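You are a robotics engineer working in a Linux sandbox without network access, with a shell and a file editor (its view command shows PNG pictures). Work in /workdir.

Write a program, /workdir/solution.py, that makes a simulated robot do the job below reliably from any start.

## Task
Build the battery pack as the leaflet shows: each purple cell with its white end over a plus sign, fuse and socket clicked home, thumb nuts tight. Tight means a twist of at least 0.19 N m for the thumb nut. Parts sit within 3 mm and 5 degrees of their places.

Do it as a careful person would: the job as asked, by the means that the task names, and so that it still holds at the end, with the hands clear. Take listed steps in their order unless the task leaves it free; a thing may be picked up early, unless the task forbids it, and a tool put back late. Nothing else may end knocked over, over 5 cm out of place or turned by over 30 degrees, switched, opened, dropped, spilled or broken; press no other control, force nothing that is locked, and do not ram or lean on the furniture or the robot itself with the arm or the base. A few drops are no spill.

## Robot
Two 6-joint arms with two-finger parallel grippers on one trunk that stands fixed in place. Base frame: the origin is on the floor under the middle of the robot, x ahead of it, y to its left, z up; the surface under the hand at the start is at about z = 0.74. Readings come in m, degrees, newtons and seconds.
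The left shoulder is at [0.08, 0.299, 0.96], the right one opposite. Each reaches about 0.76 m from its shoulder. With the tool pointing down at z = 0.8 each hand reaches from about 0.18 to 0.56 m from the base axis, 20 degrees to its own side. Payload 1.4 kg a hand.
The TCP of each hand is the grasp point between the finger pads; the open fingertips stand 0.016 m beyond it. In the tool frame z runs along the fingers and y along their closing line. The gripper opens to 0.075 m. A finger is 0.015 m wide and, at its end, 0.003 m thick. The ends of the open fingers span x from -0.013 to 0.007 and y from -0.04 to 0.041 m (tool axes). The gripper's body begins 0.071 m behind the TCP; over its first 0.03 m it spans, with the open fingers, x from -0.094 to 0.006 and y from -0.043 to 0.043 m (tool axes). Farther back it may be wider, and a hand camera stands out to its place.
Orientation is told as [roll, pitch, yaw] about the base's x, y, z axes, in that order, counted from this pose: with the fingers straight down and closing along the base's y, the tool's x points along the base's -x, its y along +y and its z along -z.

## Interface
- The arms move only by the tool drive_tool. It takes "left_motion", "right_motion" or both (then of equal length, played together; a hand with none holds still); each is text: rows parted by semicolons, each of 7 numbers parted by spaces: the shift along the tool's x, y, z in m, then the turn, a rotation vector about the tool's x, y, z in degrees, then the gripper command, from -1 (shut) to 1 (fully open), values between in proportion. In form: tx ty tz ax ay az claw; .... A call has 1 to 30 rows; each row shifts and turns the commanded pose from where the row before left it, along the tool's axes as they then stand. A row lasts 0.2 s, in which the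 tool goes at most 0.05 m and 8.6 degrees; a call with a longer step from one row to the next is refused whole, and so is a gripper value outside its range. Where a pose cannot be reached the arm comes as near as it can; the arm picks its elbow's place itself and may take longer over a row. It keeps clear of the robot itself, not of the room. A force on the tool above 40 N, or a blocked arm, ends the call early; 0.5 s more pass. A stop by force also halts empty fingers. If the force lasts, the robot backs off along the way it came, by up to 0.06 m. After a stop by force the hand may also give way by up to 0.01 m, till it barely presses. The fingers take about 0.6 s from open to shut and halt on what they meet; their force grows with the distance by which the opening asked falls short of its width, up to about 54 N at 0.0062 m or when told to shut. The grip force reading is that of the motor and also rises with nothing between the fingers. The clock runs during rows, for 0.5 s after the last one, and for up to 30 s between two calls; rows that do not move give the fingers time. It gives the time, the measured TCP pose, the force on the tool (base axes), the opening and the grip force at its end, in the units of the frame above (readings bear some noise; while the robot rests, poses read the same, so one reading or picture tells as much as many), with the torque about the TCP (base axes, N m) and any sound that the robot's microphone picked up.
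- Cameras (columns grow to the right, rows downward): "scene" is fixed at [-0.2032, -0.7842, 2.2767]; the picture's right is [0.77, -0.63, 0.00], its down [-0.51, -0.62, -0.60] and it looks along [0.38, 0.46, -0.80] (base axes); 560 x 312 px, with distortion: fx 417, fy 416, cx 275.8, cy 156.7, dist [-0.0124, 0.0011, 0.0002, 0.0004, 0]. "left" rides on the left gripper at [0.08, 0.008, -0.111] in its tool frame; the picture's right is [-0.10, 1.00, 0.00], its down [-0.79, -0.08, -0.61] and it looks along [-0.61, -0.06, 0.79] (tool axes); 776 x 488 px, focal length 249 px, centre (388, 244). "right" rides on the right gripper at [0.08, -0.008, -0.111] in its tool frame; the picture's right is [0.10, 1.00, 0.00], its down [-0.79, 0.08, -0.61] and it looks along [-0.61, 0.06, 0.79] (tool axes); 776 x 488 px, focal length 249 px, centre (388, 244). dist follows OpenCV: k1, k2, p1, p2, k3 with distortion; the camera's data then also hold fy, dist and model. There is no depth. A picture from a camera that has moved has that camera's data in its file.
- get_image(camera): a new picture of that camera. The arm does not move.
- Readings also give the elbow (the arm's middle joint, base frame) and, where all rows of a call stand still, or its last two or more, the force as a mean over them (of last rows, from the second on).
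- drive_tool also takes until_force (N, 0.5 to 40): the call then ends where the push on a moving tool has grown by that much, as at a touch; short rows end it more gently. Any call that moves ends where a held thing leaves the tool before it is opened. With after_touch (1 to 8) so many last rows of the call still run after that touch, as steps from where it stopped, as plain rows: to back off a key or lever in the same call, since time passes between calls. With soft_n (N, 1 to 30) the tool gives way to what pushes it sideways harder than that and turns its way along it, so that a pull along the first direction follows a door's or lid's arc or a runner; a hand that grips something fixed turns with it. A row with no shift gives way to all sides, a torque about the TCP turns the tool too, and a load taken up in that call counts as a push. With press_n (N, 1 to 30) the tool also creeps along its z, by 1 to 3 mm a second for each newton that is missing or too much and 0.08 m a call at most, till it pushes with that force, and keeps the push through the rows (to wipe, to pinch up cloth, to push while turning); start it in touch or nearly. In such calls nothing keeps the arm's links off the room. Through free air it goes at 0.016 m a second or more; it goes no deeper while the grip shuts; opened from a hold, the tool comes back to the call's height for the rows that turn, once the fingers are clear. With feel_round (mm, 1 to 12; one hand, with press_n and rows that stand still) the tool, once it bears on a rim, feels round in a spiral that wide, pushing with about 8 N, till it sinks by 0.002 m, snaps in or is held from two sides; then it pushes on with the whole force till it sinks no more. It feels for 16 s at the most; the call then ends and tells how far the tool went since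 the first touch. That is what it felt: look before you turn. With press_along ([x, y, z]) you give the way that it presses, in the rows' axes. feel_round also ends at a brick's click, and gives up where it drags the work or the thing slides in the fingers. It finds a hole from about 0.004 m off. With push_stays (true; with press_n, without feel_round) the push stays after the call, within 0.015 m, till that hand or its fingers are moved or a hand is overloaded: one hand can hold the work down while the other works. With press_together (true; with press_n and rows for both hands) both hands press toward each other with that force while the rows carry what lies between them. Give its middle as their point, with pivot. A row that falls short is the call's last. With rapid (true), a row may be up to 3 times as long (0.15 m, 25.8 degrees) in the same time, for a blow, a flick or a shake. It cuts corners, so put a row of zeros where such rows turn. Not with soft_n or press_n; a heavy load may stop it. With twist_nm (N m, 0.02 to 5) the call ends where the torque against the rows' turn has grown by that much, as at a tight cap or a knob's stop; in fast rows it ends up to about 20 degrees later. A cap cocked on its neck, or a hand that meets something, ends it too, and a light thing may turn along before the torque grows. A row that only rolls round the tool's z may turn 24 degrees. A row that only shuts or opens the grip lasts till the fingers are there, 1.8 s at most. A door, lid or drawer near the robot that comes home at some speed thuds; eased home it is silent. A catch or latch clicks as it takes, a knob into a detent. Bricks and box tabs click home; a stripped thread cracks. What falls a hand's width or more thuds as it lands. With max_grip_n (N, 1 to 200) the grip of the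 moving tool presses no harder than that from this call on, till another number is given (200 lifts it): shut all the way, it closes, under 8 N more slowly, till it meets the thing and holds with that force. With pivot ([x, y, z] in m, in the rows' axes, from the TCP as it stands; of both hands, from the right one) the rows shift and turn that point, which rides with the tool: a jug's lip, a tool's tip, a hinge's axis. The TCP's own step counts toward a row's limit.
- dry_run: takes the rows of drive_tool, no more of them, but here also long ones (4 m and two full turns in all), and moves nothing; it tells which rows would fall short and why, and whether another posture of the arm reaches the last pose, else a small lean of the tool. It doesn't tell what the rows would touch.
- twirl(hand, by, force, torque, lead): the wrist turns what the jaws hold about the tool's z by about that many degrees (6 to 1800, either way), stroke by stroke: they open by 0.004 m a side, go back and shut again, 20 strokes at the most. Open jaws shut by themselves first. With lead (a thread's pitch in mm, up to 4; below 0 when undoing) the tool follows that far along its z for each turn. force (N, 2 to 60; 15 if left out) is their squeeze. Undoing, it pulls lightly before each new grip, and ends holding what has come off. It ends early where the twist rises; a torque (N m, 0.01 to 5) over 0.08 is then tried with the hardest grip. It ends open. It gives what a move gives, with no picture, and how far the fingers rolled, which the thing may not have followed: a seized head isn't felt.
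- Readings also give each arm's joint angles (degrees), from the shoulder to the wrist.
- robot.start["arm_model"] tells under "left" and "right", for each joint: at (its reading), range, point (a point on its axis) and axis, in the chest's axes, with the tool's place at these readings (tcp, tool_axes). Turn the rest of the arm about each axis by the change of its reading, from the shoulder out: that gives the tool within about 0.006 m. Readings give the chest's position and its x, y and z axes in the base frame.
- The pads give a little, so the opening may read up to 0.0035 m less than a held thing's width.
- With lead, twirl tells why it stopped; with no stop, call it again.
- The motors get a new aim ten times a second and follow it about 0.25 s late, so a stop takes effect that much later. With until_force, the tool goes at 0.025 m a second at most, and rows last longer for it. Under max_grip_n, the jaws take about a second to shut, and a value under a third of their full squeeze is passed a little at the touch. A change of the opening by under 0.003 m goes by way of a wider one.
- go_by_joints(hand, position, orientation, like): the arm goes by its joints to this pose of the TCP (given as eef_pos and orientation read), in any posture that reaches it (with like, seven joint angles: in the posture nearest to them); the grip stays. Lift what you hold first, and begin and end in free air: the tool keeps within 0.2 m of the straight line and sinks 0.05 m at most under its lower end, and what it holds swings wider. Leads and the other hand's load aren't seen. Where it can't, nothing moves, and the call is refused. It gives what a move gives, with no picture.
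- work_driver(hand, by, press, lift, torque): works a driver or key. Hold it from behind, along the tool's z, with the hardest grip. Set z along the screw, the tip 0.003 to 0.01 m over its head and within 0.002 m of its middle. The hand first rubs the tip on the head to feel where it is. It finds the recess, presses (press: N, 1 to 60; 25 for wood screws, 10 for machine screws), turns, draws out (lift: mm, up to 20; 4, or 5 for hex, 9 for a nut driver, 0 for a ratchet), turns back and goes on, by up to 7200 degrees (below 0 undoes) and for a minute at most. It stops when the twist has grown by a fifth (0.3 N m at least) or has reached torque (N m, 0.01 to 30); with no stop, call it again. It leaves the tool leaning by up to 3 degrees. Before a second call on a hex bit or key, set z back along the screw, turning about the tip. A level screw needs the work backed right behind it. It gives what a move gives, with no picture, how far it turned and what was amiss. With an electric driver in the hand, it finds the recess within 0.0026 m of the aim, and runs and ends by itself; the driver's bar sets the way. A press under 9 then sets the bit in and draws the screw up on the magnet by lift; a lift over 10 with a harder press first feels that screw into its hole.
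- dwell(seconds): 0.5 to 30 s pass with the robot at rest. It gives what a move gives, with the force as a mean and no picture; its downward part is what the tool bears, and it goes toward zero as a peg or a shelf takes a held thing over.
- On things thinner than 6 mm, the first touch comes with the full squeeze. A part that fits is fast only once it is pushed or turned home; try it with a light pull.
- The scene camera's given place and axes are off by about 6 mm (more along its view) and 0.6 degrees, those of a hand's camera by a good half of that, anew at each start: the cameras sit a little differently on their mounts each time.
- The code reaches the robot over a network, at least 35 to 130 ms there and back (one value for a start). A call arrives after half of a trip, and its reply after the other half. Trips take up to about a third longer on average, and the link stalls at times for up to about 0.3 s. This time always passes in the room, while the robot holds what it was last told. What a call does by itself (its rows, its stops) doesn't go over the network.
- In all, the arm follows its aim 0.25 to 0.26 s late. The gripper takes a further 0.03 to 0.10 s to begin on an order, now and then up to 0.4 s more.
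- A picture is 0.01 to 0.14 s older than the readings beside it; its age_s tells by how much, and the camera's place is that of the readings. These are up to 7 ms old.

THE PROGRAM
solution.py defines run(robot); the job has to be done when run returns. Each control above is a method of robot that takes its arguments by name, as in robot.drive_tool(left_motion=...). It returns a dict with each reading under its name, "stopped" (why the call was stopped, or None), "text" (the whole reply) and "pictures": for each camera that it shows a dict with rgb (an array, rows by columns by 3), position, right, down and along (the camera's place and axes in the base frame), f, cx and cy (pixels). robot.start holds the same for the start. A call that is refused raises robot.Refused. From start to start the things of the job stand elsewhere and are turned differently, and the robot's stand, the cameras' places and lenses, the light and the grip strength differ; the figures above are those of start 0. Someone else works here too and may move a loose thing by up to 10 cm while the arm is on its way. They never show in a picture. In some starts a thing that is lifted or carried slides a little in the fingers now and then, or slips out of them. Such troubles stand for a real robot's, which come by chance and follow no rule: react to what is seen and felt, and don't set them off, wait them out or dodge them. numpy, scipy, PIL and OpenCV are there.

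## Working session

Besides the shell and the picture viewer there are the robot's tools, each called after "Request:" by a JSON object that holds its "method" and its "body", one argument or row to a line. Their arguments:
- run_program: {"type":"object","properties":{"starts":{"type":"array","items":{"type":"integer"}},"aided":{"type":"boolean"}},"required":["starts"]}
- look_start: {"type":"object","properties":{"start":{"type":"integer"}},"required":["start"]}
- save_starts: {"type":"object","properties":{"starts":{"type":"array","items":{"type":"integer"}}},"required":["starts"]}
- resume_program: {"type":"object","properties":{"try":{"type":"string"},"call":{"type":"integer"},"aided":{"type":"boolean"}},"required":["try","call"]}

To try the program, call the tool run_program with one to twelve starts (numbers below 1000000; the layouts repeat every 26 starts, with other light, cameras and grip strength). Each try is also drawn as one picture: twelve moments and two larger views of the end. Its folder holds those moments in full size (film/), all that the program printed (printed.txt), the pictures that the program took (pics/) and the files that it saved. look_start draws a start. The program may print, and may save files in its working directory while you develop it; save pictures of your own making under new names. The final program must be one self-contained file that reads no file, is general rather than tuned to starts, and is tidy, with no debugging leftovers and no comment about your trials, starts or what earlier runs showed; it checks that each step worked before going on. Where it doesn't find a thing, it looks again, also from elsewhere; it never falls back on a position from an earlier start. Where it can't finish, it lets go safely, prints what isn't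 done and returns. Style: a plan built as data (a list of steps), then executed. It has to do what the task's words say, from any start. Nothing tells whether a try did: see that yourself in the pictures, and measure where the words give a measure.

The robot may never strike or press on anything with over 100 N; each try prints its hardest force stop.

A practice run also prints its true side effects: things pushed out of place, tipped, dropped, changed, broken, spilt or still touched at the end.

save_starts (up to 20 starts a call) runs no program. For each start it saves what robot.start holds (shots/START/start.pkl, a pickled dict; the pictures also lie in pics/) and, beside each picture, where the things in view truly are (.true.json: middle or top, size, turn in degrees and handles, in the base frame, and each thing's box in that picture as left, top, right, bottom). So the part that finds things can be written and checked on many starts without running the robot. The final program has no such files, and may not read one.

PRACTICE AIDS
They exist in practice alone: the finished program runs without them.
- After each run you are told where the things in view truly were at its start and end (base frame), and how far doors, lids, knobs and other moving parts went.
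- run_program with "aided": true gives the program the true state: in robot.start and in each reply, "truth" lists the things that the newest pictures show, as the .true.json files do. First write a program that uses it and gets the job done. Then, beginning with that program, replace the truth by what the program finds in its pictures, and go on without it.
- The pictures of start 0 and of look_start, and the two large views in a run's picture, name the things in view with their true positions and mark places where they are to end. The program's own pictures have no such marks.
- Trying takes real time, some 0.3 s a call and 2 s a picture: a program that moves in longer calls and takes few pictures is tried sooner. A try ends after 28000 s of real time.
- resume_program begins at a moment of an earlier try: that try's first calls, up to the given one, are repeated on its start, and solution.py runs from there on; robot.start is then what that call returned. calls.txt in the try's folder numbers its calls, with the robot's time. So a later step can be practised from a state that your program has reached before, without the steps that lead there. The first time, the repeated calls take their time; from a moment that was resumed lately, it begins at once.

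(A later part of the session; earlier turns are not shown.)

```bash
cd /workdir/dev; cat src/k_handle.py
```

```text
from j_plan import *  # dev

# ---------------------------------------------------------------- taking and leaving things

# Where a thing is in the tool's frame, when it is looked at from near by or from high up.
CLOSE_SPOTS = ((60, 0, 10), (50, 0, 50), (30, 0, 100), (0, 0, 170))
HIGH_SPOTS = ((40, 0, 140), (20, 0, 200), (-20, 0, 280))
FAINT_SCORE, FAIR_SCORE = 0.4, 0.5
# The share of its contrast that the housing keeps when it is seen through the lid.
VEIL = 0.3
RUN_UP = 16.0
DRAG = 40.0
GUARD_N = 22.0
PINCH_N = 14.0
DEPTH_DOUBT = 4.0
PECKS = 22
PITCH = 1.0
STROKE_GAP, STROKE_STEP = 44.0, 5
TURNING_N = 26.0
# The reading at which a nut counts as tight: 0.19 N m, the joints' friction, and a margin.
TIGHT_NM = 0.36


class Load:
    """A thing in a hand. `grasp` is the tool's pose in the thing's frame; `held_up`, the tool's height when it last bore on a seat."""

    def __init__(self, arm, thing, grasp, width):
        self.arm, self.thing, self.grasp, self.taken, self.width, self.held_up = arm, thing, grasp, grasp, width, None
        self.known = stiffness(np.array([2, 2, 1.3]), 1, arm.tool[:3, :3].T) + stiffness(np.array([50, 0.4, 50]), 50)

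    @property
    def pose(self):
        return self.arm.tool @ inv(self.grasp)

    @property
    def corners(self):
        """The corners of the thing's bounding box, in the tool's frame."""
        return apply(inv(self.grasp), grid(*self.thing.kind.body.bounds.T))

    @property
    def points(self):
        skin = apply(inv(self.grasp), self.thing.kind.skin[:, :3])
        return np.vstack([np.c_[skin, np.zeros(len(skin))], hand_points(self.width)])

    @property
    def grasps(self):
        return Grasps(self.grasp[None], np.array([self.width]), np.zeros(1))

    @property
    def held(self):
        return max(self.width - 6, 0.8) < self.arm.gap < self.width + 1.8

    def check(self):
        if not self.held:
            raise Trouble("the %s is not in the fingers" % self.thing.kind.name)

    def measure(self, view, others):
        """Updates the grasp from a picture. The thing can slide and turn only between the pads.

        One picture tells little of depth and of that turn, so it needs a much better fit to be believed in these."""
        tool, shape = view.camera @ inv(self.arm.mount), self.thing.kind.shape
        tip, axes = shift(z=TIP - 4), np.kron(np.eye(2), tool[:3, :3])

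        def about_tip(information, at):
            return moved_to(axes @ information @ axes.T, (tool @ tip)[:3, 3], at[:3, 3])

        def attempt(degrees, doubt, slide):
            at = tool @ tip @ turn(Y, degrees) @ inv(tip) @ inv(self.grasp)
            pads = stiffness(np.array([4, 0.4, 4]), np.array([0.7, doubt, 0.7]))
            fit = Fit([view], shape, at, about_tip(pads, at), others, (6, 3.5, 2, 1.5), 400, slide, shaded=True)
            fit.score, change = quality(fit), difference(inv(tool) @ fit.pose, inv(self.grasp))
            fit.merit = fit.score - 0.1 * (doubt > 2) - 0.2 * abs(change[4]) - 0.005 * np.linalg.norm(change[:3])
            return fit

        fits = [attempt(0, 1, 0), attempt(0, 1, 9), attempt(0, 8, 0)]
        if max(fit.score for fit in fits) < 0.75 * self.arm.sharpness:
            fits += [attempt(degrees, 8, 12) for degrees in (-12, 12, -28, 28)]
        best = max(fits, key=lambda fit: fit.merit)
        before = self.grasp  # dev
        if best.score > 0.35:
            known = self.known if best in fits[:2] else stiffness(np.array([3, 0.4, 3]), np.array([0.7, 25, 0.7]))
            at, sight = tool @ inv(self.taken), np.r_[unit(best.pose[:3, 3] - view.camera[:3, 3]), 0, 0, 0]
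            seen = np.linalg.inv(np.linalg.inv(best.information + stiffness(30, 30)) + DEPTH_DOUBT ** 2 * np.outer(sight, sight))
            self.grasp = inv(nudged(at, np.linalg.solve(seen + about_tip(known, at), seen @ difference(best.pose, at)))) @ tool
            self.taken = self.taken if best in fits[:2] else self.grasp
        log("    held", np.round([f.score for f in fits], 2).tolist(), fits.index(best), best.count, *[difference(p, inv(before)) * [1, 1, 1, 57, 57, 57] for p in (inv(tool) @ best.pose, inv(self.grasp))], "gap", self.arm.gap)  # dev
        return best


class Searcher(Lookout):
    """Looks closely at things, and for those that aren't where they were."""

    def __init__(self, robot):
        super().__init__(robot)
        self.load, self.placed, self.searches = None, {}, 0

    def sight_housing(self, arm):
        """A picture, placed by what it shows of the housing. Notes the arm's error as it now stands.

        Through the lid, the parts that are in the housing show better than the housing itself."""
        def fit_from(offset, shape, others, doubt, reaches):
            guess = shift(*offset) @ arm.error @ self.housing.pose
            prior = moved_to(stiffness(*doubt), arm.tool[:3, 3], guess[:3, 3])
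            return Fit([view], shape, guess, prior, others + held, reaches, 700 if shape is HOUSING else 900)

        view, thing = arm.look(), self.load and self.load.thing
        held, fits = [(thing.kind.shape, self.load.pose)] if thing else [], []
        if thing and thing.kind is LID:
            view.contrast = VEIL
            inside = [solid.moved(inv(self.housing.pose) @ part.pose) for part in self.placed for solid in part.kind.shape.solids]
            fits.append(fit_from((0, 0), Shape(HOUSING.solids + inside), [], (2.5, 0.5), (5, 3, 2, 1.5)))
        else:
            others = [(shape, arm.error @ at) for shape, at in self.scene.around(self.housing.place, 180, [self.housing, thing])]
            for offset in ((0, 0), (4, 0), (-4, 0), (0, 5), (0, -5)):
                fits.append(fit_from(offset, HOUSING, others, (3, 0.6), (7, 4, 2.5, 1.5)))
                if fits[-1].share > 0.6 * arm.sharpness:
                    break
        fit = max(fits, key=lambda fit: fit.share)
        if fit.support > 60 and fit.share > 0.4 * arm.sharpness:
            arm.error = fit.pose @ inv(self.housing.pose)
        log("    housing", fit.share, fit.count, len(fits), "err", difference(arm.error @ arm.tool, arm.tool) * [1, 1, 1, 57, 57, 57])  # dev
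        view.fit = fit; fit.pose = inv(arm.error) @ fit.pose  # dev
        view.camera, view.contrast = inv(arm.error) @ view.camera, 1.0
        return view

    def views_of(self, place, count, spots):
        """Pictures of a place from different sides, by the arm that is best placed."""
        offers = []
        for arm in self.arms:
            joints, cameras = self.scene.viewpoints(arm, place, spots)
            if len(joints):
                ways = cameras[:, :3, 3] - place
                costs = np.log(np.linalg.norm(ways, axis=1)) + 2.5 * np.maximum(0.72 - unit(ways)[:, 2], 0)
                offers.append((np.sort(costs)[:25].mean() - 0.02 * np.log(len(costs)) - 0.05 * (arm is self.working),
                               arm, joints, unit(ways), costs))
        if not offers:
            return []
        _, arm, joints, ways, costs = min(offers, key=lambda offer: offer[0])
        views = []
        for _ in range(2 * count):
            i = (costs + np.abs(joints - arm.joints).max(1) / 500).argmin()
            costs = costs + 0.8 * np.exp(-np.sum((ways - ways[i]) ** 2, 1) / 0.35)
            with contextlib.suppress(Blocked):
                self.go(arm, joints[i])
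                arm.error = np.eye(4)
                views.append(self.sight_housing(arm) if self.over_housing(place) else arm.look())
            if len(views) == count:
                break
        return views

    def over_housing(self, place):
        return self.housing.distance([[*place[:2], JIG_LIFT]])[0] < 0

    def match(self, thing, views, area, hints=()):
        """Takes for the thing's pose the one that fits the views best: a hint, or one anywhere in the area.

        If none fits and there is no hint, takes the one that would account for most of what is left over."""
        def options():
            yield from (Thing(thing.kind, at) for at in hints)
            level = guesses(scene, Overhead(views, *area), thing.kind, 1)
            yield from level[:2]
            leads.extend(itertools.islice(hunt(scene, views, thing.kind, *area), 5))
            yield from leads + level[2:]

        scene, leads = copy.copy(self.scene), []
        scene.things = [other for other in scene.things if other is not thing]
        fits = [other for other in rate(scene, views, options(), 1, 10) if not clash(other, scene.things)] if views else []
        best = max(fits, key=lambda other: other.score, default=Thing(thing.kind, thing.pose))
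        log("  match", thing.kind.name, thing.score, "->", np.round([f.score for f in fits], 2).tolist(), difference(best.pose, thing.pose) * [1, 1, 1, 57, 57, 57])  # dev
        [show("match %.2f" % best.score, v, best.place, 20 + 0.5 * thing.kind.size.max(), [(Edges(v, thing.kind.shape, best.pose, scene.around(best.place, 100), 300), best.pose)]) for v in best_views(views, best.place, 3)]  # dev
        if best.score > FAINT_SCORE:
            thing.pose = best.pose
        elif leads and not hints:
            thing.pose = leads[0].pose
        thing.score = best.score
        return best.score

    def close_views(self, thing):
        return self.views_of(thing.place, 3, np.add(CLOSE_SPOTS, np.multiply((-35, 0, 50), thing.kind.size.max() > 100)))

    def look_closely(self, thing, views=None):
        """Looks at a thing's place from near by. Gives how well the thing is seen there."""
        reach = 35 + thing.kind.size.max() / 2
        return self.match(thing, views or self.close_views(thing), (thing.place - reach, thing.place + reach), [thing.pose])

    def search(self, thing):
        """Looks for a thing round its last place, then over the whole bench; each time also closely, where it seems to be."""
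        if thing in self.scene.things:
            self.match(thing, self.views_of(thing.place * [1, 1, 0], 5, HIGH_SPOTS), (thing.place - 220, thing.place + 220))
            if self.look_closely(thing) > FAIR_SCORE:
                return
            self.scene.things.remove(thing)
        self.searches += 1
        views = [view for arm in sorted(self.arms, key=lambda arm: arm is not self.working) for view in self.sweep(
            arm, NEAR_ROWS + FAR_ROWS, 70 * np.sin(2 * self.searches))]
        enough = FAINT_SCORE if self.match(thing, views, self.area) > FAINT_SCORE else FAIR_SCORE
        self.scene.things.append(thing)
        if self.look_closely(thing) < enough:
            self.scene.things.remove(thing)
            raise Trouble("the %s is not to be found" % thing.kind.name)

    def make_sure(self, thing):
        """Finds out just how a thing lies, wherever it is."""
        before, score = thing.pose, thing.score > FAINT_SCORE and self.look_closely(thing)
        if score < (FAINT_SCORE if max(spread(before, thing.pose, thing.kind.body.corners)) < 7 else FAIR_SCORE):
            self.search(thing)
        thing.sure = True


class Handler(Searcher):
    """Takes things, leaves them, presses and screws them."""

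    def hover(self, arm, tool, opening=None):
        """Comes down to a tool pose from wherever the arm is: with its load, or with its fingers that wide."""
        above = self.scene.raised(arm, arm.model.clip(arm.joints_for(tool)), tool[2, 3] + RUN_UP)
        if self.load:
            self.go(arm, above, 0, self.load.points, [self.load.thing])
        else:
            self.go(arm, above, opening)
        arm.error = np.eye(4)
        if not arm.glide(tool):
            raise Trouble("the hand met something: %s" % arm.stopped)
        arm.learn_lag(0.8)

    @staticmethod
    def settle(arm, tool, points, within, up=Z):
        """Comes to a tool pose exactly. The joints stick, so each try comes down anew and mends the last one's miss."""
        for _ in range(2):
            if not (arm.glide(shift(*RUN_UP * up) @ tool, 12) and arm.glide(tool, until_force=GUARD_N)):
                raise Trouble("the hand met something: %s" % arm.stopped)
            arm.learn_lag(0.7)
            sideways, height = spread(arm.tool, tool, points)
            log("    settle", sideways, height)  # dev
            if sideways < within and height < 2.5 * within:
                break

    @staticmethod
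    def back_off(arm, height=HOVER):
        arm.glide(shift(*height * away(arm.meant)) @ arm.meant)

    # ------------------------------------------------------------ taking

    def take(self, move):
        arm, thing, kind = move.arm, move.thing, move.thing.kind
        tool = thing.pose @ move.turned @ move.grasp
        thing.tried.append(tool)
        tips = grid((-5, 5), (-move.opening / 2, move.opening / 2), TIP)
        self.hover(arm, shift(*HOVER * away(tool)) @ tool, move.opening)
        view, thing.sure = arm.look(), False
        fit = locate(self.scene, thing, [view], 4, 4, False, 1.0, 0.4)
        change = difference(fit.pose, thing.pose)
        log("    hover", fit.score, fit.share, fit.count, change * [1, 1, 1, 57, 57, 57])  # dev
        show("hover %.2f" % fit.score, view, tool[:3, 3] + 12 * tool[:3, 2], 15 + 0.4 * kind.size.max(), [(fit.edges[0], fit.own[0])])  # dev
        faint = fit.score < FAINT_SCORE and fit.share < 0.55 * arm.sharpness * 0.7 ** min(thing.failures, 2)
        if faint or np.linalg.norm(change[:3]) > 10:
            thing.score = fit.score
            raise Trouble("the %s is not where it was" % kind.name)
        tool = same_way_round(kind, fit.pose, thing.pose) @ move.turned @ move.grasp
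        self.settle(arm, shift(*14 * away(tool)) @ tool, tips, 0.25 * (move.opening - move.width) / 2, away(tool))
        arm.glide(tool, until_force=GUARD_N)
        log("    down", difference(arm.tool, tool) * [1, 1, 1, 57, 57, 57], arm.force)  # dev
        if arm.tool[2, 3] - tool[2, 3] > 4:
            self.back_off(arm)
            raise Trouble("the fingers don't get round the %s" % kind.name)
        miss = (inv(tool) @ arm.tool)[:3, 3]
        if move.askew and kind in PLATES:
            arm.grip(0, max_grip_n=PINCH_N)
            log("    pinch", arm.gap)  # dev
            arm.glide(shift(z=14) @ tool, 5, until_force=GUARD_N)
            log("    pinch", arm.gap, arm.force)  # dev
        arm.grip(0, max_grip_n=200)
        log("    gap", arm.gap, "of", move.width)  # dev
        if not move.askew and arm.gap > move.width + 0.8:
            arm.grip(move.opening)
            arm.glide(shift(z=2.5) @ arm.meant)
            miss = (inv(tool) @ arm.tool)[:3, 3] / 2
            arm.grip(0)
            log("    again gap", arm.gap, "of", move.width, miss)  # dev
        self.load = Load(arm, thing, shift(*move.grasp[:3, [0, 2]] @ miss[[0, 2]]) @ move.grasp, move.width)
        if not (move.askew or self.load.held):
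            self.let_go(move.opening)
            raise Trouble("the fingers did not get hold of the %s" % kind.name)
        self.back_off(arm)
        self.load.check()

    # ------------------------------------------------------------ leaving
< truncated lines 288-346 >
...ene.behind(load.thing, seat.place, 60 + seat.kind.size.max() / 2))
        show("load %.2f h%.2f" % (fit.score, view.fit.share), view, apply(inv(arm.error) @ arm.tool, (0, 0, 20)), 35 + 0.25 * seat.kind.size.max(), [(fit.edges[0], fit.pose), (view.fit.edges[0], view.fit.pose)])  # dev
        HOOKS["meas"](self, seat, fit, view)  # dev
        return inv(arm.error) @ load.pose

    def choose_way(self, seat, release):
        """The way in that suits the hand best, and has failed least."""
        load, costs = self.load, []
        for way in seat.ways:
            tools = seat.stops(release, way)[:-1] @ load.grasp
            room = self.scene.clearance(tools, hand_points(load.width), [load.thing]).min()
            costs.append(effort(self.scene, load.arm, tools).max() / 2 + 2 * max(1 - room, 0))
        costs[-1] = min(costs[-1], 10)
        log("    ways", np.round(costs, 1).tolist(), len(seat.failed))  # dev
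        return seat.ways[np.argmin(np.add(costs, [seat.handicap(way) for way in seat.ways]))]

    def line_up(self, seat):
        """Brings the load to the start of a way in. Gives the way, the pose to let go in, and how far to open there."""
        def target():
            roomy = Target(self.scene, [arm], load.grasps, seat, [load.thing], 0.7)
            return roomy if best_grasp(roomy)[0] < np.inf else Target(self.scene, [arm], load.grasps, seat, [load.thing], 2.5)

        load, arm = self.load, self.load.arm
        release, opening = self.choose_release(target())
        way = self.choose_way(seat, release)
        within = 2.4 if len(way) > 2 else 1.0 + seat.kind.size.max() / 300
        self.hover(arm, seat.stops(release, way)[0] @ load.grasp)
        for attempt in range(4):
            now = self.measure_load(seat)
            apart = np.linalg.norm(difference(seat.options()[0], release) * [1, 1, 0, 30, 30, 30], axis=1)
            release, opening = self.choose_release(target(), np.minimum(apart, 1) + apart / 10)
            first = seat.stops(release, way)[0]
            miss = spread(now, first, seat.kind.body.corners)
            log("  line-up", miss[0], miss[1], "release", difference(release, seat.home(release)) * [1, 1, 1, 57, 57, 57], opening)  # dev
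            if miss[0] < within * (1 + attempt / 3) and miss[1] < 4 or attempt == 3 and max(miss) < 8:
                return way, release, opening
            if miss[0] > 15:
                self.hover(arm, first @ load.grasp)
            else:
                self.settle(arm, arm.error @ first @ load.grasp, load.corners, within)
        raise Trouble("the %s can't be lined up" % seat.name)

    def wiggle(self, reach, degrees, depth=4.0):
        """Bears down lightly on what the load has met, and moves it round in widening loops."""
        load, arm = self.load, self.load.arm
        tool, middle = arm.meant, load.pose[:3, 3]
        tool[2, 3] = arm.tool[2, 3] - depth
        k = np.arange(56)
        size = np.minimum(1, np.minimum((k + 4) / 40, (55 - k) / 6))
        tools = [shift(*middle + reach * s * np.array([np.cos(a), np.sin(a), 0])) @ turn(Z, degrees * s * np.sin(0.43 * a))
                 @ shift(*-middle) @ tool for s, a in zip(size, k * np.pi / 4)]
        arm.glide(tool)
        arm.play(arm.model.clip(arm.joints_for(np.array(tools))))
        log("    wiggle", arm.tool[2, 3] - tool[2, 3] - depth, arm.force)  # dev

    def lower(self, at, step=11.0, give=4.0):
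        """Lowers the load toward a pose in steps, but stops once it is held up. Gives by how much the hand stays above."""
        arm = self.load.arm
        tool = arm.error @ at @ self.load.grasp
        drop = arm.meant[2, 3] - tool[2, 3]
        for rest in np.linspace(drop, 0, int(max(drop, 0) / step) + 2)[1:]:
            free = arm.glide(shift(z=rest) @ tool, 5, until_force=GUARD_N)
            log("    down", rest, difference(arm.tool, shift(z=rest) @ tool) * [1, 1, 1, 57, 57, 57], arm.force)  # dev
            if not free or arm.tool[2, 3] > tool[2, 3] + rest + give:
                break
        self.load.check()
        return arm.tool[2, 3] - tool[2, 3]

    def is_in(self, seat, release):
        """Whether a picture shows the load past all that could hold it up, or as low as it should be let go."""
        now, corners = self.measure_load(seat), seat.kind.body.corners
        rise, drop = ((apply(at, corners) - apply(seat.home(at), corners))[:, 2] for at in (now, release))
        log("  inserted", rise.max(), drop.max(), difference(now, release) * [1, 1, 1, 57, 57, 57])  # dev
        aside = spread(now, same_way_round(seat.kind, release, now), corners)[0]
        return (rise < np.maximum(seat.throat, drop.clip(0) + seat.jam - 1) + seat.lenience).all() and aside < 5 + seat.kind.size.max() / 70

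    def work_in(self, seat, stops, release):
        """Takes the lined-up load down its way, and wiggles it where it is held up. Tells whether it got in."""
        reaches = list(seat.wiggles)
        for left, stop in zip(range(len(stops))[::-1], stops):
            while self.lower(stop) > (6.5 if left else seat.jam) + seat.lenience or not (left or self.is_in(seat, release)):
                if not reaches:
                    return False
                reach = reaches.pop(0)
                self.wiggle(reach, min(reach * 90 / seat.kind.size.max(), 4))
        return True

    def peck(self, at):
        """Taps the load down at spots ever farther round a pose, till it sinks below where it was held up before."""
        load, arm = self.load, self.load.arm
        tool, last = arm.error @ at @ load.grasp, arm.meant
        tool[2, 3] = last[2, 3] = load.held_up
        for k in range(PECKS):
            spot = shift(*0.8 * np.sqrt(k) * np.array([np.cos(2.4 * k), np.sin(2.4 * k), 0])) @ tool
            tools = [shift(z=z) @ last for z in (1, 4)] + [shift(z=z) @ spot for z in (4, 4, 2, -0.5, -3, -5)]
            free, last = arm.play(arm.model.clip(arm.joints_for(np.array(tools)))), spot
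            log("    peck", k, difference(arm.tool, tool)[:3], arm.force)  # dev
            if not free or arm.tool[2, 3] < load.held_up - 2:
                break
        load.check()

    def feel_in(self, seat, stops, release):
        """Lets the lined-up load find its way in by touch, and pushes it home. Tells whether it got there."""
        load, arm, clicks = self.load, self.load.arm, self.load.arm.clicks
        if load.held_up is None:
            self.lower(stops[-1], 4.0, 2.2)
        else:
            self.peck(stops[-1])
        load.held_up = arm.tool[2, 3]
        arm.bear_down(seat.push, feel_round=min(4 + 2 * len(seat.failed), 9))
        log("    felt", arm.clicks - clicks, arm.force)  # dev
        return self.is_in(seat, release) and not seat.snaps or seat.snaps and arm.clicks > clicks

    def insert(self, seat):
        """Brings the load into its seat and lets it go.

        The camera tells least along its line of sight, so a straight way that has failed is tried to either side on that."""
        arm = self.load.arm
        for _ in range(4 if seat.push else 3):
            way, release, opening = self.line_up(seat)
            stops = seat.stops(release, way)
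            if way is seat.ways[-1]:
                sight = unit(((arm.tool @ arm.mount)[:3, 3] - self.load.pose[:3, 3]) * [1, 1, 0])
                stops = shift(*sight * (0, 0, 2.5, -2.5)[seat.failed.count(way) % 4]) @ stops
                self.settle(arm, arm.error @ stops[0] @ self.load.grasp, self.load.corners, 0.7 + seat.kind.size.max() / 300)
            if (self.feel_in if seat.push else self.work_in)(seat, stops[1:], release):
                shove = -seat.righting * release[:3, 2] @ seat.axes[:, 0]
                return self.let_go(opening, seat.axes @ (shove, 0, 0.35 * shove) if shove > 1 else None)
            seat.failed.append(way)
            self.back_off(arm, seat.entry)
        raise Trouble("the %s does not go in" % seat.name)

    # ------------------------------------------------------------ pressing and screwing

    def lay_fingers_on(self, thing, spot, doubt=0.0):
        """Lays the shut fingertips on a thing's top above a spot in it, or `doubt` higher. Gives the arm, and its pose on the top."""
        eye, tips = inv(thing.pose) @ shift(*spot + 100 * Z), fingertip_grasps()
        top = shift(*spot + Z * (100 - min(thing.kind.body.cast(eye[:3, 3], -eye[None, :3, 2])[0][0], 100)))
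        cost, a, g = best_grasp(Station(self.scene, self.arms, tips, [top], [0], (0.1,), [thing], leeway=1.0))
        if cost == np.inf:
            raise Trouble("no finger gets at the %s" % thing.kind.name)
        arm, tool = self.arms[a], top @ tips.tools[g]
        log("  touch", arm.side, cost, arm.joints_for(tool).round())  # dev
        self.hover(arm, shift(z=doubt + 20) @ tool, 0)
        if self.over_housing(spot) and not doubt:
            self.sight_housing(arm)
            self.settle(arm, shift(z=8) @ arm.error @ tool, [TIP * Z], 1.0)
        arm.glide(shift(z=doubt) @ arm.error @ tool, 4, until_force=GUARD_N)
        return arm, arm.error @ tool

    def press(self, thing, force):
        """Presses a part down: in its middle, or toward its higher end."""
        size = thing.kind.size
        spots = apply(thing.pose, np.outer((0, -0.27, 0.27), size * (size > 50) * (size == size.max())))
        arm, tool = self.lay_fingers_on(thing, spots[(spots[:, 2] + (1, 0, 0)).argmax()])
        arm.bear_down(force)
        log("  pressed", difference(arm.tool, tool)[:3], arm.force)  # dev
        self.back_off(arm)

    def press_end(self, lid, spot):
        """Presses an end of the lid down, and rubs it to and fro if it stays high. Tells whether the fingers feel it down."""
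        arm, tool = self.lay_fingers_on(lid, apply(lid.pose, spot), 16)
        angles = np.linspace(0, 2 * np.pi, 30)
        loop = np.c_[np.sin(angles), 0.4 * np.sin(3 * angles), 0 * angles] @ lid.pose[:3, :3].T
        for force, reach in ((8, 0), (12, 7), (12, 11)):
            arm.bear_down(force, reach * loop[:30 if reach else 10])
            log("  end", reach, difference(arm.tool, tool)[:3], arm.force)  # dev
            rise = arm.tool[2, 3] - tool[2, 3]
            if rise < 2.5:
                break
        self.back_off(arm)
        return -8 < rise < 2.5

    def draw_in(self, thing):
        """Drags a thing that can't be taken to where there is room, best toward the robot, under the fingertips."""
        inward = unit(min((arm.model.foot - thing.place for arm in self.arms), key=np.linalg.norm) * [1, 1, 0])
        slides = turn(Z, np.arange(-150, 181, 30))[:, :3, :3] @ inward * DRAG
        rooms = self.scene.clearance([shift(*slide + 4 * Z) @ thing.pose for slide in slides], thing.kind.skin, [thing], 2)
        slide = slides[(rooms + slides @ inward / DRAG).argmax()]
        arm, tool = self.lay_fingers_on(thing, thing.place + 2 * unit(slide))
        arm.bear_down(3, np.outer(np.linspace(-0.4, 1, 30).clip(0), slide))
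        log("  dragged", rooms, difference(arm.tool, tool)[:3], arm.force)  # dev
        self.back_off(arm)
        thing.pose, thing.sure = shift(*slide / 2) @ thing.pose, False

    def best_stroke(self, nut):
        """The arm and the tool poses for the longest easy clockwise stroke round a nut."""
        offers = []
        for arm, forward in itertools.product(self.arms, range(0, 56, 5)):
            yaws = heading(nut.place - arm.model.foot) + np.arange(120, -121, -STROKE_STEP)
            tools = np.array([tool_pose(nut.place + 2.6 * Z, yaw, forward) @ shift(z=3.5 - TIP) for yaw in yaws])
            joints = arm.joints_for(tools)
            easy = (arm.model.slack(joints) > 6) & (arm.model.slack(arm.joints_for(shift(z=LIFT) @ tools)) > 0)
            easy[easy] = self.scene.clearance(shift(z=-4) @ tools[easy], hand_points(STROKE_GAP), [nut]) > 2
            for good, run in itertools.groupby(range(len(yaws)), easy.__getitem__):
                run = list(run)
                if good and len(run) > 6:
                    strain = np.maximum(35 - joints[run, 2].min(), 0)
                    offers.append((STROKE_STEP * len(run) - 0.5 * forward - 2 * strain, arm, tools[run]))
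        if not offers:
            raise Trouble("no hand can turn the nut")
        return max(offers, key=lambda offer: offer[0])[1:]

    @staticmethod
    def twist(arm, place):
        """The torque with which a nut at that place resists the hand."""
        return arm.moment[2] + np.cross(arm.tool[:3, 3] - place, arm.force)[2] / 1000

    def screw_down(self, nut, thread):
        """Runs a nut down stroke by stroke. Once it stops, it is drawn tight in small steps; gives the torque."""
        arm, tools = self.best_stroke(nut)
        self.hover(arm, shift(z=HOVER) @ tools[0], STROKE_GAP)
        fit = locate(self.scene, nut, [self.sight_housing(arm)], 1.5, 2, False, 1.0, 0.4)
        place = apply(arm.error, fit.pose[:3, 3] if fit.score > FAIR_SCORE else nut.place)
        log("  stroke", arm.side, len(tools), np.degrees(np.arccos(-tools[0, 2, 2])), fit.score, fit.pose[:3, 3] - nut.place)  # dev
        tools, turned, tightenings, torque = shift(*place - nut.place) @ tools, 0.0, 0, 0.0
        self.settle(arm, shift(z=12) @ tools[0], [TIP * Z], 1.5)
        arm.glide(tools[0], until_force=GUARD_N)
        while turned < 360 * (thread / PITCH + 4) and tightenings < 4:
            stroke = shift(z=-min(turned / 360 * PITCH, thread)) @ tools
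            joints = arm.joints_for(stroke)
            arm.grip(0, max_grip_n=TURNING_N + 8 * max(tightenings - 1, 0))
            if not 21 < arm.gap < 28:
                break
            if tightenings:
                torque = 0.0
                for step in joints[1:9]:
                    arm.follow(step, 15)
                    torque = max(torque, self.twist(arm, place))
                    log("    twist", self.twist(arm, place))  # dev
                    if torque > TIGHT_NM:
                        break
            else:
                arm.follow(joints, 40, twist_nm=0.15)
            snug = arm.stopped or self.twist(arm, place) > 0.2 or torque > 0.2
            reached = np.linalg.norm(joints - arm.joints, axis=1).argmin()
            turned, tightenings = turned + STROKE_STEP * reached, tightenings + 1 if snug else 0
            log("    turned", turned, arm.gap, self.twist(arm, place), difference(arm.tool, stroke[reached])[:3], arm.force)  # dev
            arm.grip(STROKE_GAP)
            if torque > TIGHT_NM:
                break
            if arm.astray:
                arm.get_bearings()
            arm.follow(joints[reached::-1], 40)
            arm.learn_lag(0.7)
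            if np.linalg.norm(arm.tool[:3, 3] - stroke[0, :3, 3]) > 3:
                arm.follow(joints[0])
        arm.grip(STROKE_GAP, max_grip_n=200)
        self.back_off(arm)
        nut.pose = shift(z=-min(turned / 360 * PITCH, thread)) @ nut.pose
        return torque
```

```bash
cd /workdir/dev; cat src/l_job.py; cat lg.sh; cat main.py
```

```text
from k_handle import *  # dev

# ---------------------------------------------------------------- the job

TRIES = 12
LID_ENDS = (118, -118)
INSIDES = (*PLATES, CELL, BAR, FUSE, SOCKET, BOARD)
Step = collections.namedtuple("Step", "name action subject")


def leaflet_seats(housing, plus_sides):
    """The leaflet's steps, as the seats to fill in their order."""
    seat = functools.partial(Seat, housing)

    def plate_seat(kind, side, leans, pivot, righting):
        """A plate goes in with one end first, is drawn to the end wall, and then to its side wall."""
        way = np.multiply(((-6, -8, 46, -4.5, 0), (-6, -8, 30.5, -4.5, 0), (-6, 7, 30.5, -4.5, 0), (-6, 5, 14, 0, 0),
                           (4.5, 3, 14, 0, 0), (3, 2, 5, 0, 0), (1, 1, 0, 0, 0)), (side, 1, 1, 1, 1)).tolist()
        return seat(kind.name, kind, (36.4 * side, 40.45, 23.6), 0, 27, 8, grid(0, (0, 2, 4)), leans, pivot, [way],
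                    righting=righting)

    def cell_seat(i):
        """A cell goes in with either end first, is drawn to the plate there, and then laid level."""
        way = ((-5.5, 0, 44, 0, 12), (-5.5, 0, 31, 0, 12), (5, 0, 31, 0, 12), (5, 0, 25, 0, 2), (3, 0, 17, 0, 0), (0.5, 0, 0, 0, 0))
        drops = np.vstack([grid(0, (2, 4, 6, 8, 10)), grid((-2, 2), (5, 8)), grid((-4, 4), 8.5)])
        return seat("cell %d" % (i + 1), CELL, (0, CELL_YS[i], 16.8), 90 - 90 * plus_sides[i], 32, 23, drops,
                    ways=[np.multiply(way, (side, 1, 1, 1, side)).tolist() for side in (1, -1)])

    return [
        plate_seat(BLUE_PLATE, 1, (0, 3, 6, 9, 12), (-2.6, 0, -16), 50),
        plate_seat(RED_PLATE, -1, (0, 2.5, 5), (-2.6, 0, 6), 0),
        *map(cell_seat, (0, 7, 1, 6, 2, 5, 3, 4)),
        seat("bar", BAR, (0, 42.2, 33.4), 0, 15, 6.5, grid(0, (0, 2)), (0, 3, 6, 9), (0, 0, -6.9)),
        seat("fuse", FUSE, (-22.2, -74, 25), 0, 11, 6, grid(0, (0, 2, 4, 6)), (0, 3, 6), (0, 0, -10), push=25, snaps=True),
        seat("socket", SOCKET, (-30.8, -103.4, 23.5), 0, 22, 8, grid(0, (0, 3, 6)), (0, 3), push=25, snaps=True),
        seat("board", BOARD, (18, -94.45, 29.5), 0, 10, 4.5, grid(0, (0, 2)), push=4),
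        seat("lid", LID, (0, 0, 49), 0, 17, 6.5, grid(0, (0, 2)), (0, 3, 6, 9), (-27, 0, -6.5), jam=12, wiggles=(4.5, 6.5, 8)),
        *(seat("thumb nut %d" % (i + 1), NUT, (*stud, 59.3), 0, 8, 5.5, push=6, thread=6.1)
          for i, stud in enumerate(STUDS[[0, 3, 1, 2]]))]


class Assembler(Handler):
    """Carries out the steps of the plan, checks each, and mends what went wrong."""

    def __init__(self, robot):
        super().__init__(robot)
        self.current, self.heard, self.shaken = None, 0, False

    @property
    def clicks(self):
        """The clicks since a part was last taken."""
        return sum(arm.clicks for arm in self.arms) - self.heard

    def loose(self):
        return [thing for thing in self.scene.things if thing.kind.holds and thing not in self.placed]

    def in_the_way(self, thing, reach):
        """The loose things within reach of a thing, the nearest first."""
        gaps = [(thing.distance(apply(other.pose, other.kind.skin[:, :3])).min(), other)
                for other in self.loose() if other is not thing]
        return [other for gap, other in sorted(gaps, key=lambda pair: pair[0]) if gap < reach]

    def next_move(self, seat):
        """The next move toward filling a seat; it may be one that clears something away. None: look first."""
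        things = sorted((thing for thing in self.loose() if thing.kind is seat.kind), key=lambda thing: (
            thing is not self.current, lies_level(thing), np.linalg.norm(thing.place - seat.place)))
        if not things or not things[0].sure:
            self.make_sure(things[0] if things else Thing(seat.kind, seat.pose))
            return None
        things = things[:4 if things[0] is not self.current and lies_level(things[0]) else 1]
        blockers = [other for other in self.in_the_way(things[0], 12) if lies_on(self.scene, other, things[0])]
        if not blockers:
            try:
                return plan_move(self.scene, self.arms, things, seat)
            except Crowded:
                blockers = self.in_the_way(things[0], 45)
        things[0].sure = False
        for blocker in blockers:
            with contextlib.suppress(Trouble):
                return plan_move(self.scene, self.arms, [blocker])
        self.current = things[0]
        if things[0].failures % 2:
            self.draw_in(things[0])
        raise Trouble("the %s can't be reached" % seat.kind.name)

    def fetch(self, seat):
        """Gets a part for the seat into a hand, in a grasp with which it can be put in; unless it lies there already."""
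        for _ in range(12):
            thing = self.current
            if thing and thing.kind is seat.kind and thing.sure and thing.failures % 2 and seat.holds(thing.pose):
                return thing
            move = self.next_move(seat)
            if move and not move.thing.sure:
                self.make_sure(move.thing)
            elif move:
                self.current, self.heard = move.thing, self.heard + self.clicks
                self.take(move)
                if move.spare is None:
                    return move.thing
                self.put_away(move.spare)
        raise Trouble("no grasp takes the %s to its place" % seat.kind.name)

    def is_seated(self, seat, thing):
        """Looks whether a part sits in its seat: from where the hand is and, in doubt, from several sides."""
        def seen_in_seat(views):
            thing.pose = seat.home(left)
            fit = locate(self.scene, thing, views, 1.2, 2, seat.kind in (CELL, SOCKET), 4, 4)
            [show("seat %.2f" % fit.score, view, seat.place, 25 + 0.45 * seat.kind.size.max(), [(e, o)]) for view, e, o in zip(views, fit.edges, fit.own)]  # dev
            log("  seat", fit.score, fit.share, "miss", *seat.miss(fit.pose), difference(fit.pose, seat.home(fit.pose)) * [1, 1, 1, 57, 57, 57])  # dev
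            thing.pose, thing.score = fit.pose, fit.score
            return fit.score * seat.holds(fit.pose)

        left = thing.pose
        if seen_in_seat([self.sight_housing(self.working)]) > FAIR_SCORE + 0.05:
            return True
        views = self.close_views(thing)
        score, seated = seen_in_seat(views), thing.pose
        if score > FAIR_SCORE + 0.05:
            return True
        thing.pose = left
        thing.sure = self.look_closely(thing, views) > FAIR_SCORE
        log("  seat", thing.score, "miss", *seat.miss(thing.pose), difference(thing.pose, seat.home(thing.pose)) * [1, 1, 1, 57, 57, 57])  # dev
        if score > max(thing.score - 0.08, 0.3):
            thing.pose, thing.score = seated, max(score, FAINT_SCORE + 0.01)
        return seat.holds(thing.pose) and thing.score > FAINT_SCORE

    def bed_in(self, seat, thing):
        """Checks a part that has been left in its seat; presses it if it stands proud or has not clicked home."""
        if seat.kind is LID:
            return self.bed_lid(seat, thing)
        for force in (25, 38, None) if seat.snaps else (10, 20, None):
            seated = self.is_seated(seat, thing)
            if self.clicks and (seated or thing.score < FAIR_SCORE) if seat.snaps else seated:
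                return
            sideways, height = seat.miss(thing.pose)
            if not force or thing.score < FAINT_SCORE or sideways > 7 or height > seat.entry / 2 + 2:
                raise Trouble("the %s does not sit in its place" % seat.name)
            self.press(thing, force)

    def bed_lid(self, seat, lid):
        """The lid wedges on its studs easily, and pictures show that badly. So both ends are pressed, and felt to be down."""
        lid.pose = seat.home(lid.pose)
        for _ in range(2):
            if all([self.press_end(lid, (0, y, 0)) for y in LID_ENDS]):
                return
        raise Trouble("the lid does not sit in its place")

    def tighten(self, seat, nut):
        """Screws a nut down till it is tight, and checks that it has come down on the lid."""
        nut.pose, down = seat.pose, copy.copy(seat)
        down.pose = shift(z=-seat.thread) @ seat.pose
        for _ in range(3):
            torque = self.screw_down(nut, nut.place[2] - down.pose[2, 3])
            if self.is_seated(down, nut) and torque > TIGHT_NM:
                return
            if down.miss(nut.pose)[0] > 5.5 or nut.score < FAINT_SCORE:
                raise Trouble("the %s has come off its stud" % seat.name)
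        raise Stuck("the %s does not get tight" % seat.name)

    def recover(self):
        """After a trouble: puts away what the hand still holds, or notes where it fell."""
        if self.current:
            self.current.failures += 1
        self.shaken |= bool(self.working) and self.housing.distance([self.working.tool[:3, 3] * [1, 1, 0]])[0] < 80
        if self.load and self.load.arm.gap > 0.8:
            try:
                self.back_off(self.load.arm)
                self.put_away()
            except (Trouble, ValueError):
                log("PUT AWAY", __import__("traceback").format_exc())  # dev
                self.touch_down()
        if self.load:
            thing = self.load.thing
            self.let_go(min(self.load.arm.gap + 9, FULL_GAP))
            thing.pose, thing.score, thing.sure = pose(thing.place * [1, 1, 0]) @ thing.kind.rests[0], 0.0, False

    def persist(self, name, action, tries, thing=None):
        """Tries an action till it works. Tells whether it did."""
        self.current = thing
        for _ in range(tries):
            try:
                action()
                return True
            except (Trouble, ValueError) as trouble:
                print("%s: %s" % (name, trouble))
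                log("TROUBLE", trouble if isinstance(trouble, Trouble) else __import__("traceback").format_exc())  # dev
                self.recover()
        return False

    def shut_in(self, seats):
        """The parts behind the housing that would be hard to reach once their turn has come."""
        def cost(thing, others):
            scene = copy.copy(self.scene)
            scene.things = scene.things + others
            return best_grasp(Source(scene, self.arms, thing))[0]

        for thing in self.loose():
            if thing.place[0] > self.housing.place[0] and self.housing.distance([thing.place])[0] < 130:
                earlier = itertools.takewhile(lambda seat: seat.kind is not thing.kind, seats)
                log("  behind", thing.kind.name, thing.place, cost(thing, []), cost(thing, [Thing(s.kind, s.pose) for s in itertools.takewhile(lambda seat: seat.kind is not thing.kind, seats)]))  # dev
                if cost(thing, [Thing(seat.kind, seat.pose) for seat in earlier]) > cost(thing, []) + REGRASP_COST:
                    yield thing

    def bring_near(self, thing):
        """A step: moves a part to an easier place. If that fails, the part's own step is left to cope."""
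        def action():
            if not thing.sure:
                self.make_sure(thing)
            move = plan_move(self.scene, self.arms, [thing])
            self.take(move)
            self.put_away(move.spare)

        self.persist("far " + thing.kind.name, action, 3, thing)

    def has_come_out(self, thing, views):
        """Whether a part that was put in is now clearly seen to lie elsewhere."""
        seat, seated = self.placed[thing], thing.pose
        fit = locate(self.scene, thing, best_views(views, thing.place, 3), 1.2, 2, False, 4, 4)
        log("  audit", seat.name, fit.score, *seat.miss(fit.pose))  # dev
        with contextlib.suppress(Trouble):
            if not (fit.score > FAINT_SCORE and seat.holds(fit.pose) or self.is_seated(seat, thing)):
                self.make_sure(thing)
                if thing.score > FAIR_SCORE and not seat.holds(thing.pose):
                    return True
        thing.pose = seated
        self.scene.things += [thing] * (thing not in self.scene.things)
        return False

    def look_over(self, kinds):
        """A step: looks whether the parts of these kinds are still in their seats, and puts back any that has come out."""
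        def action():
            views = self.views_of(np.mean([thing.place for thing in things], 0), 3, HIGH_SPOTS[:2])
            strays[:] = [thing for thing in things if self.has_come_out(thing, views)]

        things, strays, current = [thing for thing in self.placed if thing.kind in kinds], [], self.current
        if things and not any(thing.kind is LID for thing in self.placed):
            self.persist("check", action, 2)
        self.shaken = False
        for seat, thing in [(self.placed.pop(thing), thing) for thing in strays]:
            print("%s: it has come out" % seat.name)
            self.fill(seat, thing)
        self.current = current

    def fill(self, seat, part=None):
        """A step: puts a part in its seat. After a trouble near the housing, the parts in it are checked first."""
        def action():
            if self.shaken and (not self.current or self.current.sure and not self.over_housing(self.current.place)):
                self.look_over(INSIDES)
            thing = self.fetch(seat)
            if self.load:
                self.insert(seat)
            self.bed_in(seat, thing)
            if seat.thread:
                self.tighten(seat, thing)
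            else:
                thing.pose = seat.home(thing.pose)
            self.placed[thing] = seat

        if not self.persist(seat.name, action, TRIES, part):
            raise Stuck("the %s could not be put in" % seat.name)


def build_plan(assembler, plus_sides):
    """The steps: parts that would get shut in are brought near; then each seat is filled, with checks before covering."""
    seats = leaflet_seats(assembler.housing.pose, plus_sides)
    plan = [Step("far " + thing.kind.name, assembler.bring_near, thing) for thing in assembler.shut_in(seats)]
    for seat in seats:
        if seat.kind in (BAR, LID):
            plan.append(Step("check before the " + seat.name, assembler.look_over, INSIDES))
        plan.append(Step(seat.name, assembler.fill, seat))
    return plan


def run(robot):
    assembler, plan = Assembler(robot), None
    try:
        plan = build_plan(assembler, assembler.survey())
        while plan:
            plan[0].action(plan[0].subject)
            plan.pop(0)
        print("The battery pack is built.")
    except (Trouble, Stuck, ValueError) as reason:
        print("Stopped, as %s. Not done: %s." % (reason, ", ".join(step.name for step in plan) if plan else "all steps"))
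    with contextlib.suppress(Trouble, ValueError):
        assembler.recover()
        assembler.park()
#!/bin/bash
# lg.sh RUN [from] [to] [level]: compact log; level 0 = steps, 1 = + two-space lines, 2 = all
f=$(ls -d /workdir/runs/$1*| head -1)/log.txt
awk -v a=${2:-0} -v b=${3:-99999} -v l=${4:-1} '{n=$1+0; if ($1 !~ /^[0-9]+$/) {print; next} if (n<a||n>b) next; s=substr($0,length($1)+2); if (l<2 && s ~ /^    / && s !~ /TEXT/) next; if (l<1 && s ~ /^  /) next; print}' $f | sed -E 's/array//g; s/ +/ /g; s/\. / /g; s/\.\]/]/g; s/\[ /[/g; s/-0 /0 /g; s/TEXT (stopped[^|]*)\| \[.stopped[^]]*\]/\1/; s/; the commanded pose[^|]*//; s/stopped in row ([0-9]+) \((.)[a-z]* hand\)/stop r\1\2/; s/the force on the tool changed by as much as was asked/touch/' | cut -c1-${W:-190}
"""dev runner: the job with checkpoints, truth in the log, and resuming"""
from s2 import *
from l_job import *
def truth(R,kind,near):
    key={'lid':'lid','bar':'bar','blue plate':'plate','red plate':'plate'}.get(kind.name,kind.name)
    T=[(np.array(t['centre'])*1e3-[0,0,740],t.get('yaw'),t.get('tilt')) for t in (R.truth or []) if key in t['name']]
    return min(T,key=lambda t:np.linalg.norm(t[0]-near),default=None)
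def start(robot):
    n=0;path=None
    if robot.start['clock']>1:
        R=json.load(open('/workdir/dev/resume.json'));path=min(list(R)[::-1],key=lambda f:round(abs(R[f]-robot.start["clock"]),1));n=int(path.split('ck_')[1].split('_')[0])
    robot=Recorder(robot,n);install(robot)
    mf=open('meas.pkl','wb')
    def meas(w,seat,fit,view):
        L=w.load;H=inv(w.housing.pose);E=inv(L.arm.error);now=E@L.pose;t=truth(robot,seat.kind,now[:3,3])
        pickle.dump(dict(n=robot.n,name=seat.name,side=L.arm.side,now=H@now,fit=H@E@fit.pose,taken=H@E@L.arm.tool@inv(L.taken),tool=H@E@L.arm.tool,truth=t,score=fit.score,H=w.housing.pose,err=L.arm.error),mf);mf.flush()
    a_geom.HOOKS['meas']=meas
    if not path: w=Assembler(robot);w.plus=w.survey();w.views=None;log('plus',w.plus);return w
    w=load_state(path,robot);w.__class__=Assembler
    for k,v in dict(farthest=w.scene.corner[0]+300,placed={},shaken=False,current=None,searches=0,heard=0,plus=PLUS_SIDES).items(): w.__dict__.setdefault(k,v)
    for t in w.scene.things: t.__dict__.setdefault('failures',0);t.__dict__.setdefault('tried',[]);t.__dict__.setdefault('sure',t.score>.75 and t.kind not in(FUSE,SOCKET,BOARD))
    for a in w.arms:
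        a.robot=robot;a.read(robot.start)
        if 'goal' not in a.__dict__: a.goal,a.drag,a.lag=a.aim,np.zeros(6),np.zeros(6)
    return w
def dropper(w,steps,seed):
    """practice only: lets the load fall once in each of these steps, somewhere on its first long carry"""
    rnd=np.random.default_rng(seed);plain=Arm.send;todo=set(steps)
    def send(arm,aims,**o):
        if not(w.load and w.step in todo and len(aims)>9 and not o): return plain(arm,aims,**o)
        todo.discard(w.step);k=int(rnd.uniform(.25,1)*(len(aims)-2));keep=arm.opening
        claw=lambda v:np.clip(2*v/FULL_GAP-1,-1,1)
        if not plain(arm,aims[:k]): return False
        arm.opening=min(w.load.width+14,75);plain(arm,aims[k:k+2]);arm.opening=0;plain(arm,[arm.aim]*3)
        arm.goal,arm.aim,arm.drag,arm.astray,arm.stopped=arm.joints,arm.aim,np.zeros(6),True,'PRACTICE DROP'
        log('DROPPED',w.load.thing.kind.name,'at',w.load.pose[:3,3].round(),'housing',w.housing.place.round());return False
    Arm.send=send
def run(robot,skip=(),last=99,tries=4,near=True,drops=(),seed=0,pre=None,bias=0,loose=False):
    import l_job;l_job.TRIES=tries;stuck=0
    w=start(robot);R=w.arms[0].robot;w.step=getattr(w,'step',0)
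    if drops: dropper(w,drops,seed+int(robot.start['clock']*10+1e4*robot.start['left_eef_pos'][0]))
    try:
        plan=leaflet_seats(w.housing.pose,w.plus)
        w.step=getattr(w,'step',0)
        if bias:
            rnd=np.random.default_rng(int(1e4*robot.start['left_eef_pos'][0]))
            for s in plan:
                if s.push:
                    a=rnd.uniform(0,7);b=bias*np.array([np.cos(a),np.sin(a),0]) if s.kind is not FUSE else np.array([0,rnd.choice([-2,2]),0])
                    s.pose=shift(*b)@s.pose;s.place=s.pose[:3,3];log('BIAS',s.name,b)
        if loose:
            for s in plan: s.thread=0
        if pre=='lid':
            lid=[t for t in w.placed if t.kind is LID][0];w.bed_lid(plan[14],lid);log('truth',truth(R,LID,lid.place))
        if w.step==0 and near and not getattr(w,'neared',0):
            checkpoint(w,'near')
            for t in list(w.shut_in(plan)): log('BRING NEAR',t.kind.name);w.bring_near(t)
            w.neared=1
        while w.step<min(len(plan),last):
            seat=plan[w.step]
            if w.step not in skip:
                checkpoint(w,seat.name)
                try:
                    if seat.kind in (BAR,LID): w.look_over(INSIDES)
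                    w.fill(seat)
                except Stuck as e:
                    log('STUCK',e);print('STUCK',e);stuck+=1
                    if stuck>2 or w.step<2: break
                log('truth',truth(R,seat.kind,seat.place),'seat',seat.place)
            w.step+=1
        w.park();print('done')
    except Exception: log(traceback.format_exc());print(traceback.format_exc()[-300:])
    checkpoint(w,'end');import resource;log('mem',resource.getrusage(0).ru_maxrss//1000)
```

```bash
cd /workdir/dev; sed -n 286,348p src/k_handle.py; W=170 ./lg.sh 037_start13 0 9999 0 | head -70
```

```text
    # ------------------------------------------------------------ leaving

    def choose_release(self, station, costs=0.0):
        """The best of a station's poses to let the load go in, counting further costs; and how far to open there."""
        station.costs[0, :, 0] += costs
        station.check_best(0, 0)
        if station.least[0, 0] == np.inf:
            raise Trouble("the %s can't be set down as it is held" % self.load.thing.kind.name)
        p = station.costs[0, :, 0].argmin()
        return station.poses[p], station.checked[p, 0]

    def let_go(self, opening, aside=None):
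        """Opens the fingers, moves them aside if told to, and lifts them."""
        load, self.load = self.load, None
        load.thing.pose = inv(load.arm.error) @ load.pose
        load.arm.grip(opening)
        if aside is not None:
            load.arm.glide(shift(*aside) @ load.arm.meant, 3, until_force=GUARD_N)
        self.back_off(load.arm)

    def touch_down(self):
        """Lowers the load, if it is still held, till it meets what is under it."""
        load, arm = self.load, self.load.arm
        if arm.gap > 0.8:
            arm.glide(shift(z=-apply(arm.tool, load.points[:, :3])[:, 2].min()) @ arm.tool, 6, until_force=8)

    def put_away(self, planned=None):
        """Leaves the load at a spare place: the planned one if it can; at the worst where it was."""
        def choose():
            station = Station(self.scene, [arm], load.grasps, poses, costs, LEAVING_MARGINS, [load.thing], leeway=0.7)
            return self.choose_release(station)[0]

        load, arm, kind = self.load, self.load.arm, self.load.thing.kind
        poses, costs = spare_places(self.scene, load.thing, load.pose, (load.pose if planned is None else planned)[:3, 3])
        was_easy = lies_level(load.thing) and not self.over_housing(load.thing.place)
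        poses = np.r_[poses, load.thing.pose @ kind.twins]
        costs = np.r_[costs, np.full(len(kind.twins), 8 if was_easy else 25)]
        if planned is not None:
            poses, costs = np.r_[poses, [planned]], np.r_[costs, -6 - 12 * self.over_housing(planned[:3, 3])]
        at = choose()
        for _ in range(2):
            self.hover(arm, shift(z=HOVER) @ at @ load.grasp)
            load.check()
            view = arm.look()
            fit = load.measure(view, self.scene.behind(load.thing, at[:3, 3], 100))
            show("spare %.2f" % fit.score, view, load.pose[:3, 3], 20 + 0.5 * kind.size.max(), [(fit.edges[0], fit.pose)])  # dev
            if max(spread(load.pose, shift(z=HOVER) @ at, kind.body.corners)) < 10:
                break
            at = choose()
        arm.glide(shift(z=-0.5) @ at @ load.grasp, 6, until_force=GUARD_N)
        self.let_go(min(load.width + 9, FULL_GAP))
        load.thing.pose = squared_up(kind, at)
        load.thing.sure = lies_level(load.thing)

    def measure_load(self, seat):
        """Looks at the load and the housing together. Gives the load's pose in the scene."""
        load, arm = self.load, self.load.arm
        load.check()
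        view = self.sight_housing(arm)
        fit = load.measure(view, self.scene.behind(load.thing, seat.place, 60 + seat.kind.size.max() / 2))
        show("load %.2f h%.2f" % (fit.score, view.fit.share), view, apply(inv(arm.error) @ arm.tool, (0, 0, 20)), 35 + 0.25 * seat.kind.size.max(), [(fit.edges[0], fit.pose), (view.fit.edges[0], view.fit.pose)])  # dev
        HOOKS["meas"](self, seat, fit, view)  # dev
        return inv(arm.error) @ load.pose
87 H [414.9 -192.8 2 ] -1.18 [(16, 1.32, 0.76), (19, 1.09, 0.66)]
87 found 24 hou0.00 mat0.65 tra0.62 bar0.75 lid0.74 nut0.85 cel0.85 cel0.85 cel0.83 nut0.82 cel0.82 nut0.82 nut0.79 cel0.79 cel0.78 cel0.75 cel0.74 red0.70 soc0.67 blu0.6
87 marks [[0.8899999856948853, 0.9599999785423279, 0.009999999776482582, 0.029999999329447746, 0.9700000286102295, 0.9599999785423279, 0.029999999329447746, 0.05999999865
87 plus [1 1 -1 -1 1 1 -1 -1]
87 BIAS fuse [0 2 0]
87 BIAS socket [-2.4 -0.6 0 ]
87 BIAS board [1.9 -1.6 0 ]
87 BIAS thumb nut 1 [2.1 1.4 0 ]
87 BIAS thumb nut 2 [0.7 -2.4 0 ]
87 BIAS thumb nut 3 [-0.7 2.4 0 ]
87 BIAS thumb nut 4 [-1.7 1.8 0 ]
87 ===== fuse t 226 cpu 67
106 DROPPED fuse at [469 -442 106] housing [415 -193 2]
106 TROUBLE the right arm was stopped on its way: PRACTICE DROP
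208 TROUBLE the fuse does not go in
376 TROUBLE the fuse does not go in
493 TROUBLE the fuse does not go in
633 TROUBLE the fuse does not go in
769 TROUBLE the fuse does not go in
777 STUCK the fuse could not be put in
777 truth (([305., -228., 4]), 80.0, 90) seat [391.2 -264.4 27 ]
777 ===== socket t 1510 cpu 161
792 TROUBLE the socket is not in the fingers
796 DROPPED socket at [524 -539 92] housing [415 -193 2]
796 PUT AWAY Traceback (most recent call last):
 File "/workdir/dev/src/l_job.py", line 182, in persist
 action()
 ~~~~~~^^
 File "/workdir/dev/src/l_job.py", line 249, in action
 thing = self.fetch(seat)
 File "/workdir/dev/src/l_job.py", line 97, in fetch
 self.take(move)
 ~~~~~~~~~^^^^^^
 File "/workdir/dev/src/k_handle.py", line 284, in take
 self.load.check()
 ~~~~~~~~~~~~~~~^^
 File "/workdir/dev/src/k_handle.py", line 55, in check
 raise Trouble("the %s is not in the fingers" % self.thing.kind.name)
d_hand.Trouble: the socket is not in the fingers

During handling of the above exception, another exception occurred:

Traceback (most recent call last):
 File "/workdir/dev/src/l_job.py", line 168, in recover
 self.put_away()
 ~~~~~~~~~~~~~^^
 File "/workdir/dev/src/k_handle.py", line 327, in put_away
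 self.hover(arm, shift(z=HOVER) @ at @ load.grasp)
 ~~~~~~~~~~^^^^^^^^^^^^^^^^^^^^^^^^^^^^^^^^^^^^^^^
 File "/workdir/dev/src/k_handle.py", line 217, in hover
 self.go(arm, above, 0, self.load.points, [self.load.thing])
 ~~~~~~~^^^^^^^^^^^^^^^^^^^^^^^^^^^^^^^^^^^^^^^^^^^^^^^^^^^^
 File "/workdir/dev/src/i_survey.py", line 55, in go
 raise Trouble("the %s arm was stopped on its way: %s" % (arm.side, reason))
d_hand.Trouble: the right arm was stopped on its way: PRACTICE DROP

890 truth (([386., -286., 26]), -90.0, 0) seat [379.5 -296.2 25.5]
890 ===== board t 1744 cpu 215
907 DROPPED board at [471 -338 89] housing [415 -193 2]
907 TROUBLE the right arm was stopped on its way: PRACTICE DROP
963 truth (([436., -277., 32]), -89.0, 0) seat [432.9 -289.2 31.5]
963 ===== lid t 1891 cpu 245
1027 truth (([418., -184., 51]), -90.0, 0) seat [414.9 -192.8 51 ]
1027 ===== thumb nut 1 t 2004 cpu 254
1039 DROPPED nut at [436 -78 165] housing [415 -193 2]
1039 TROUBLE the right arm was stopped on its way: PRACTICE DROP
1082 truth (([445., -40., 61]), -108.0, 0) seat [447.2 -48 61.3]
1082 ===== thumb nut 2 t 2109 cpu 278
1114 truth (([391., -326., 61]), 70.0, 0) seat [385.3 -338.8 61.3]
1114 ===== thumb nut 3 t 2172 cpu 284
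```

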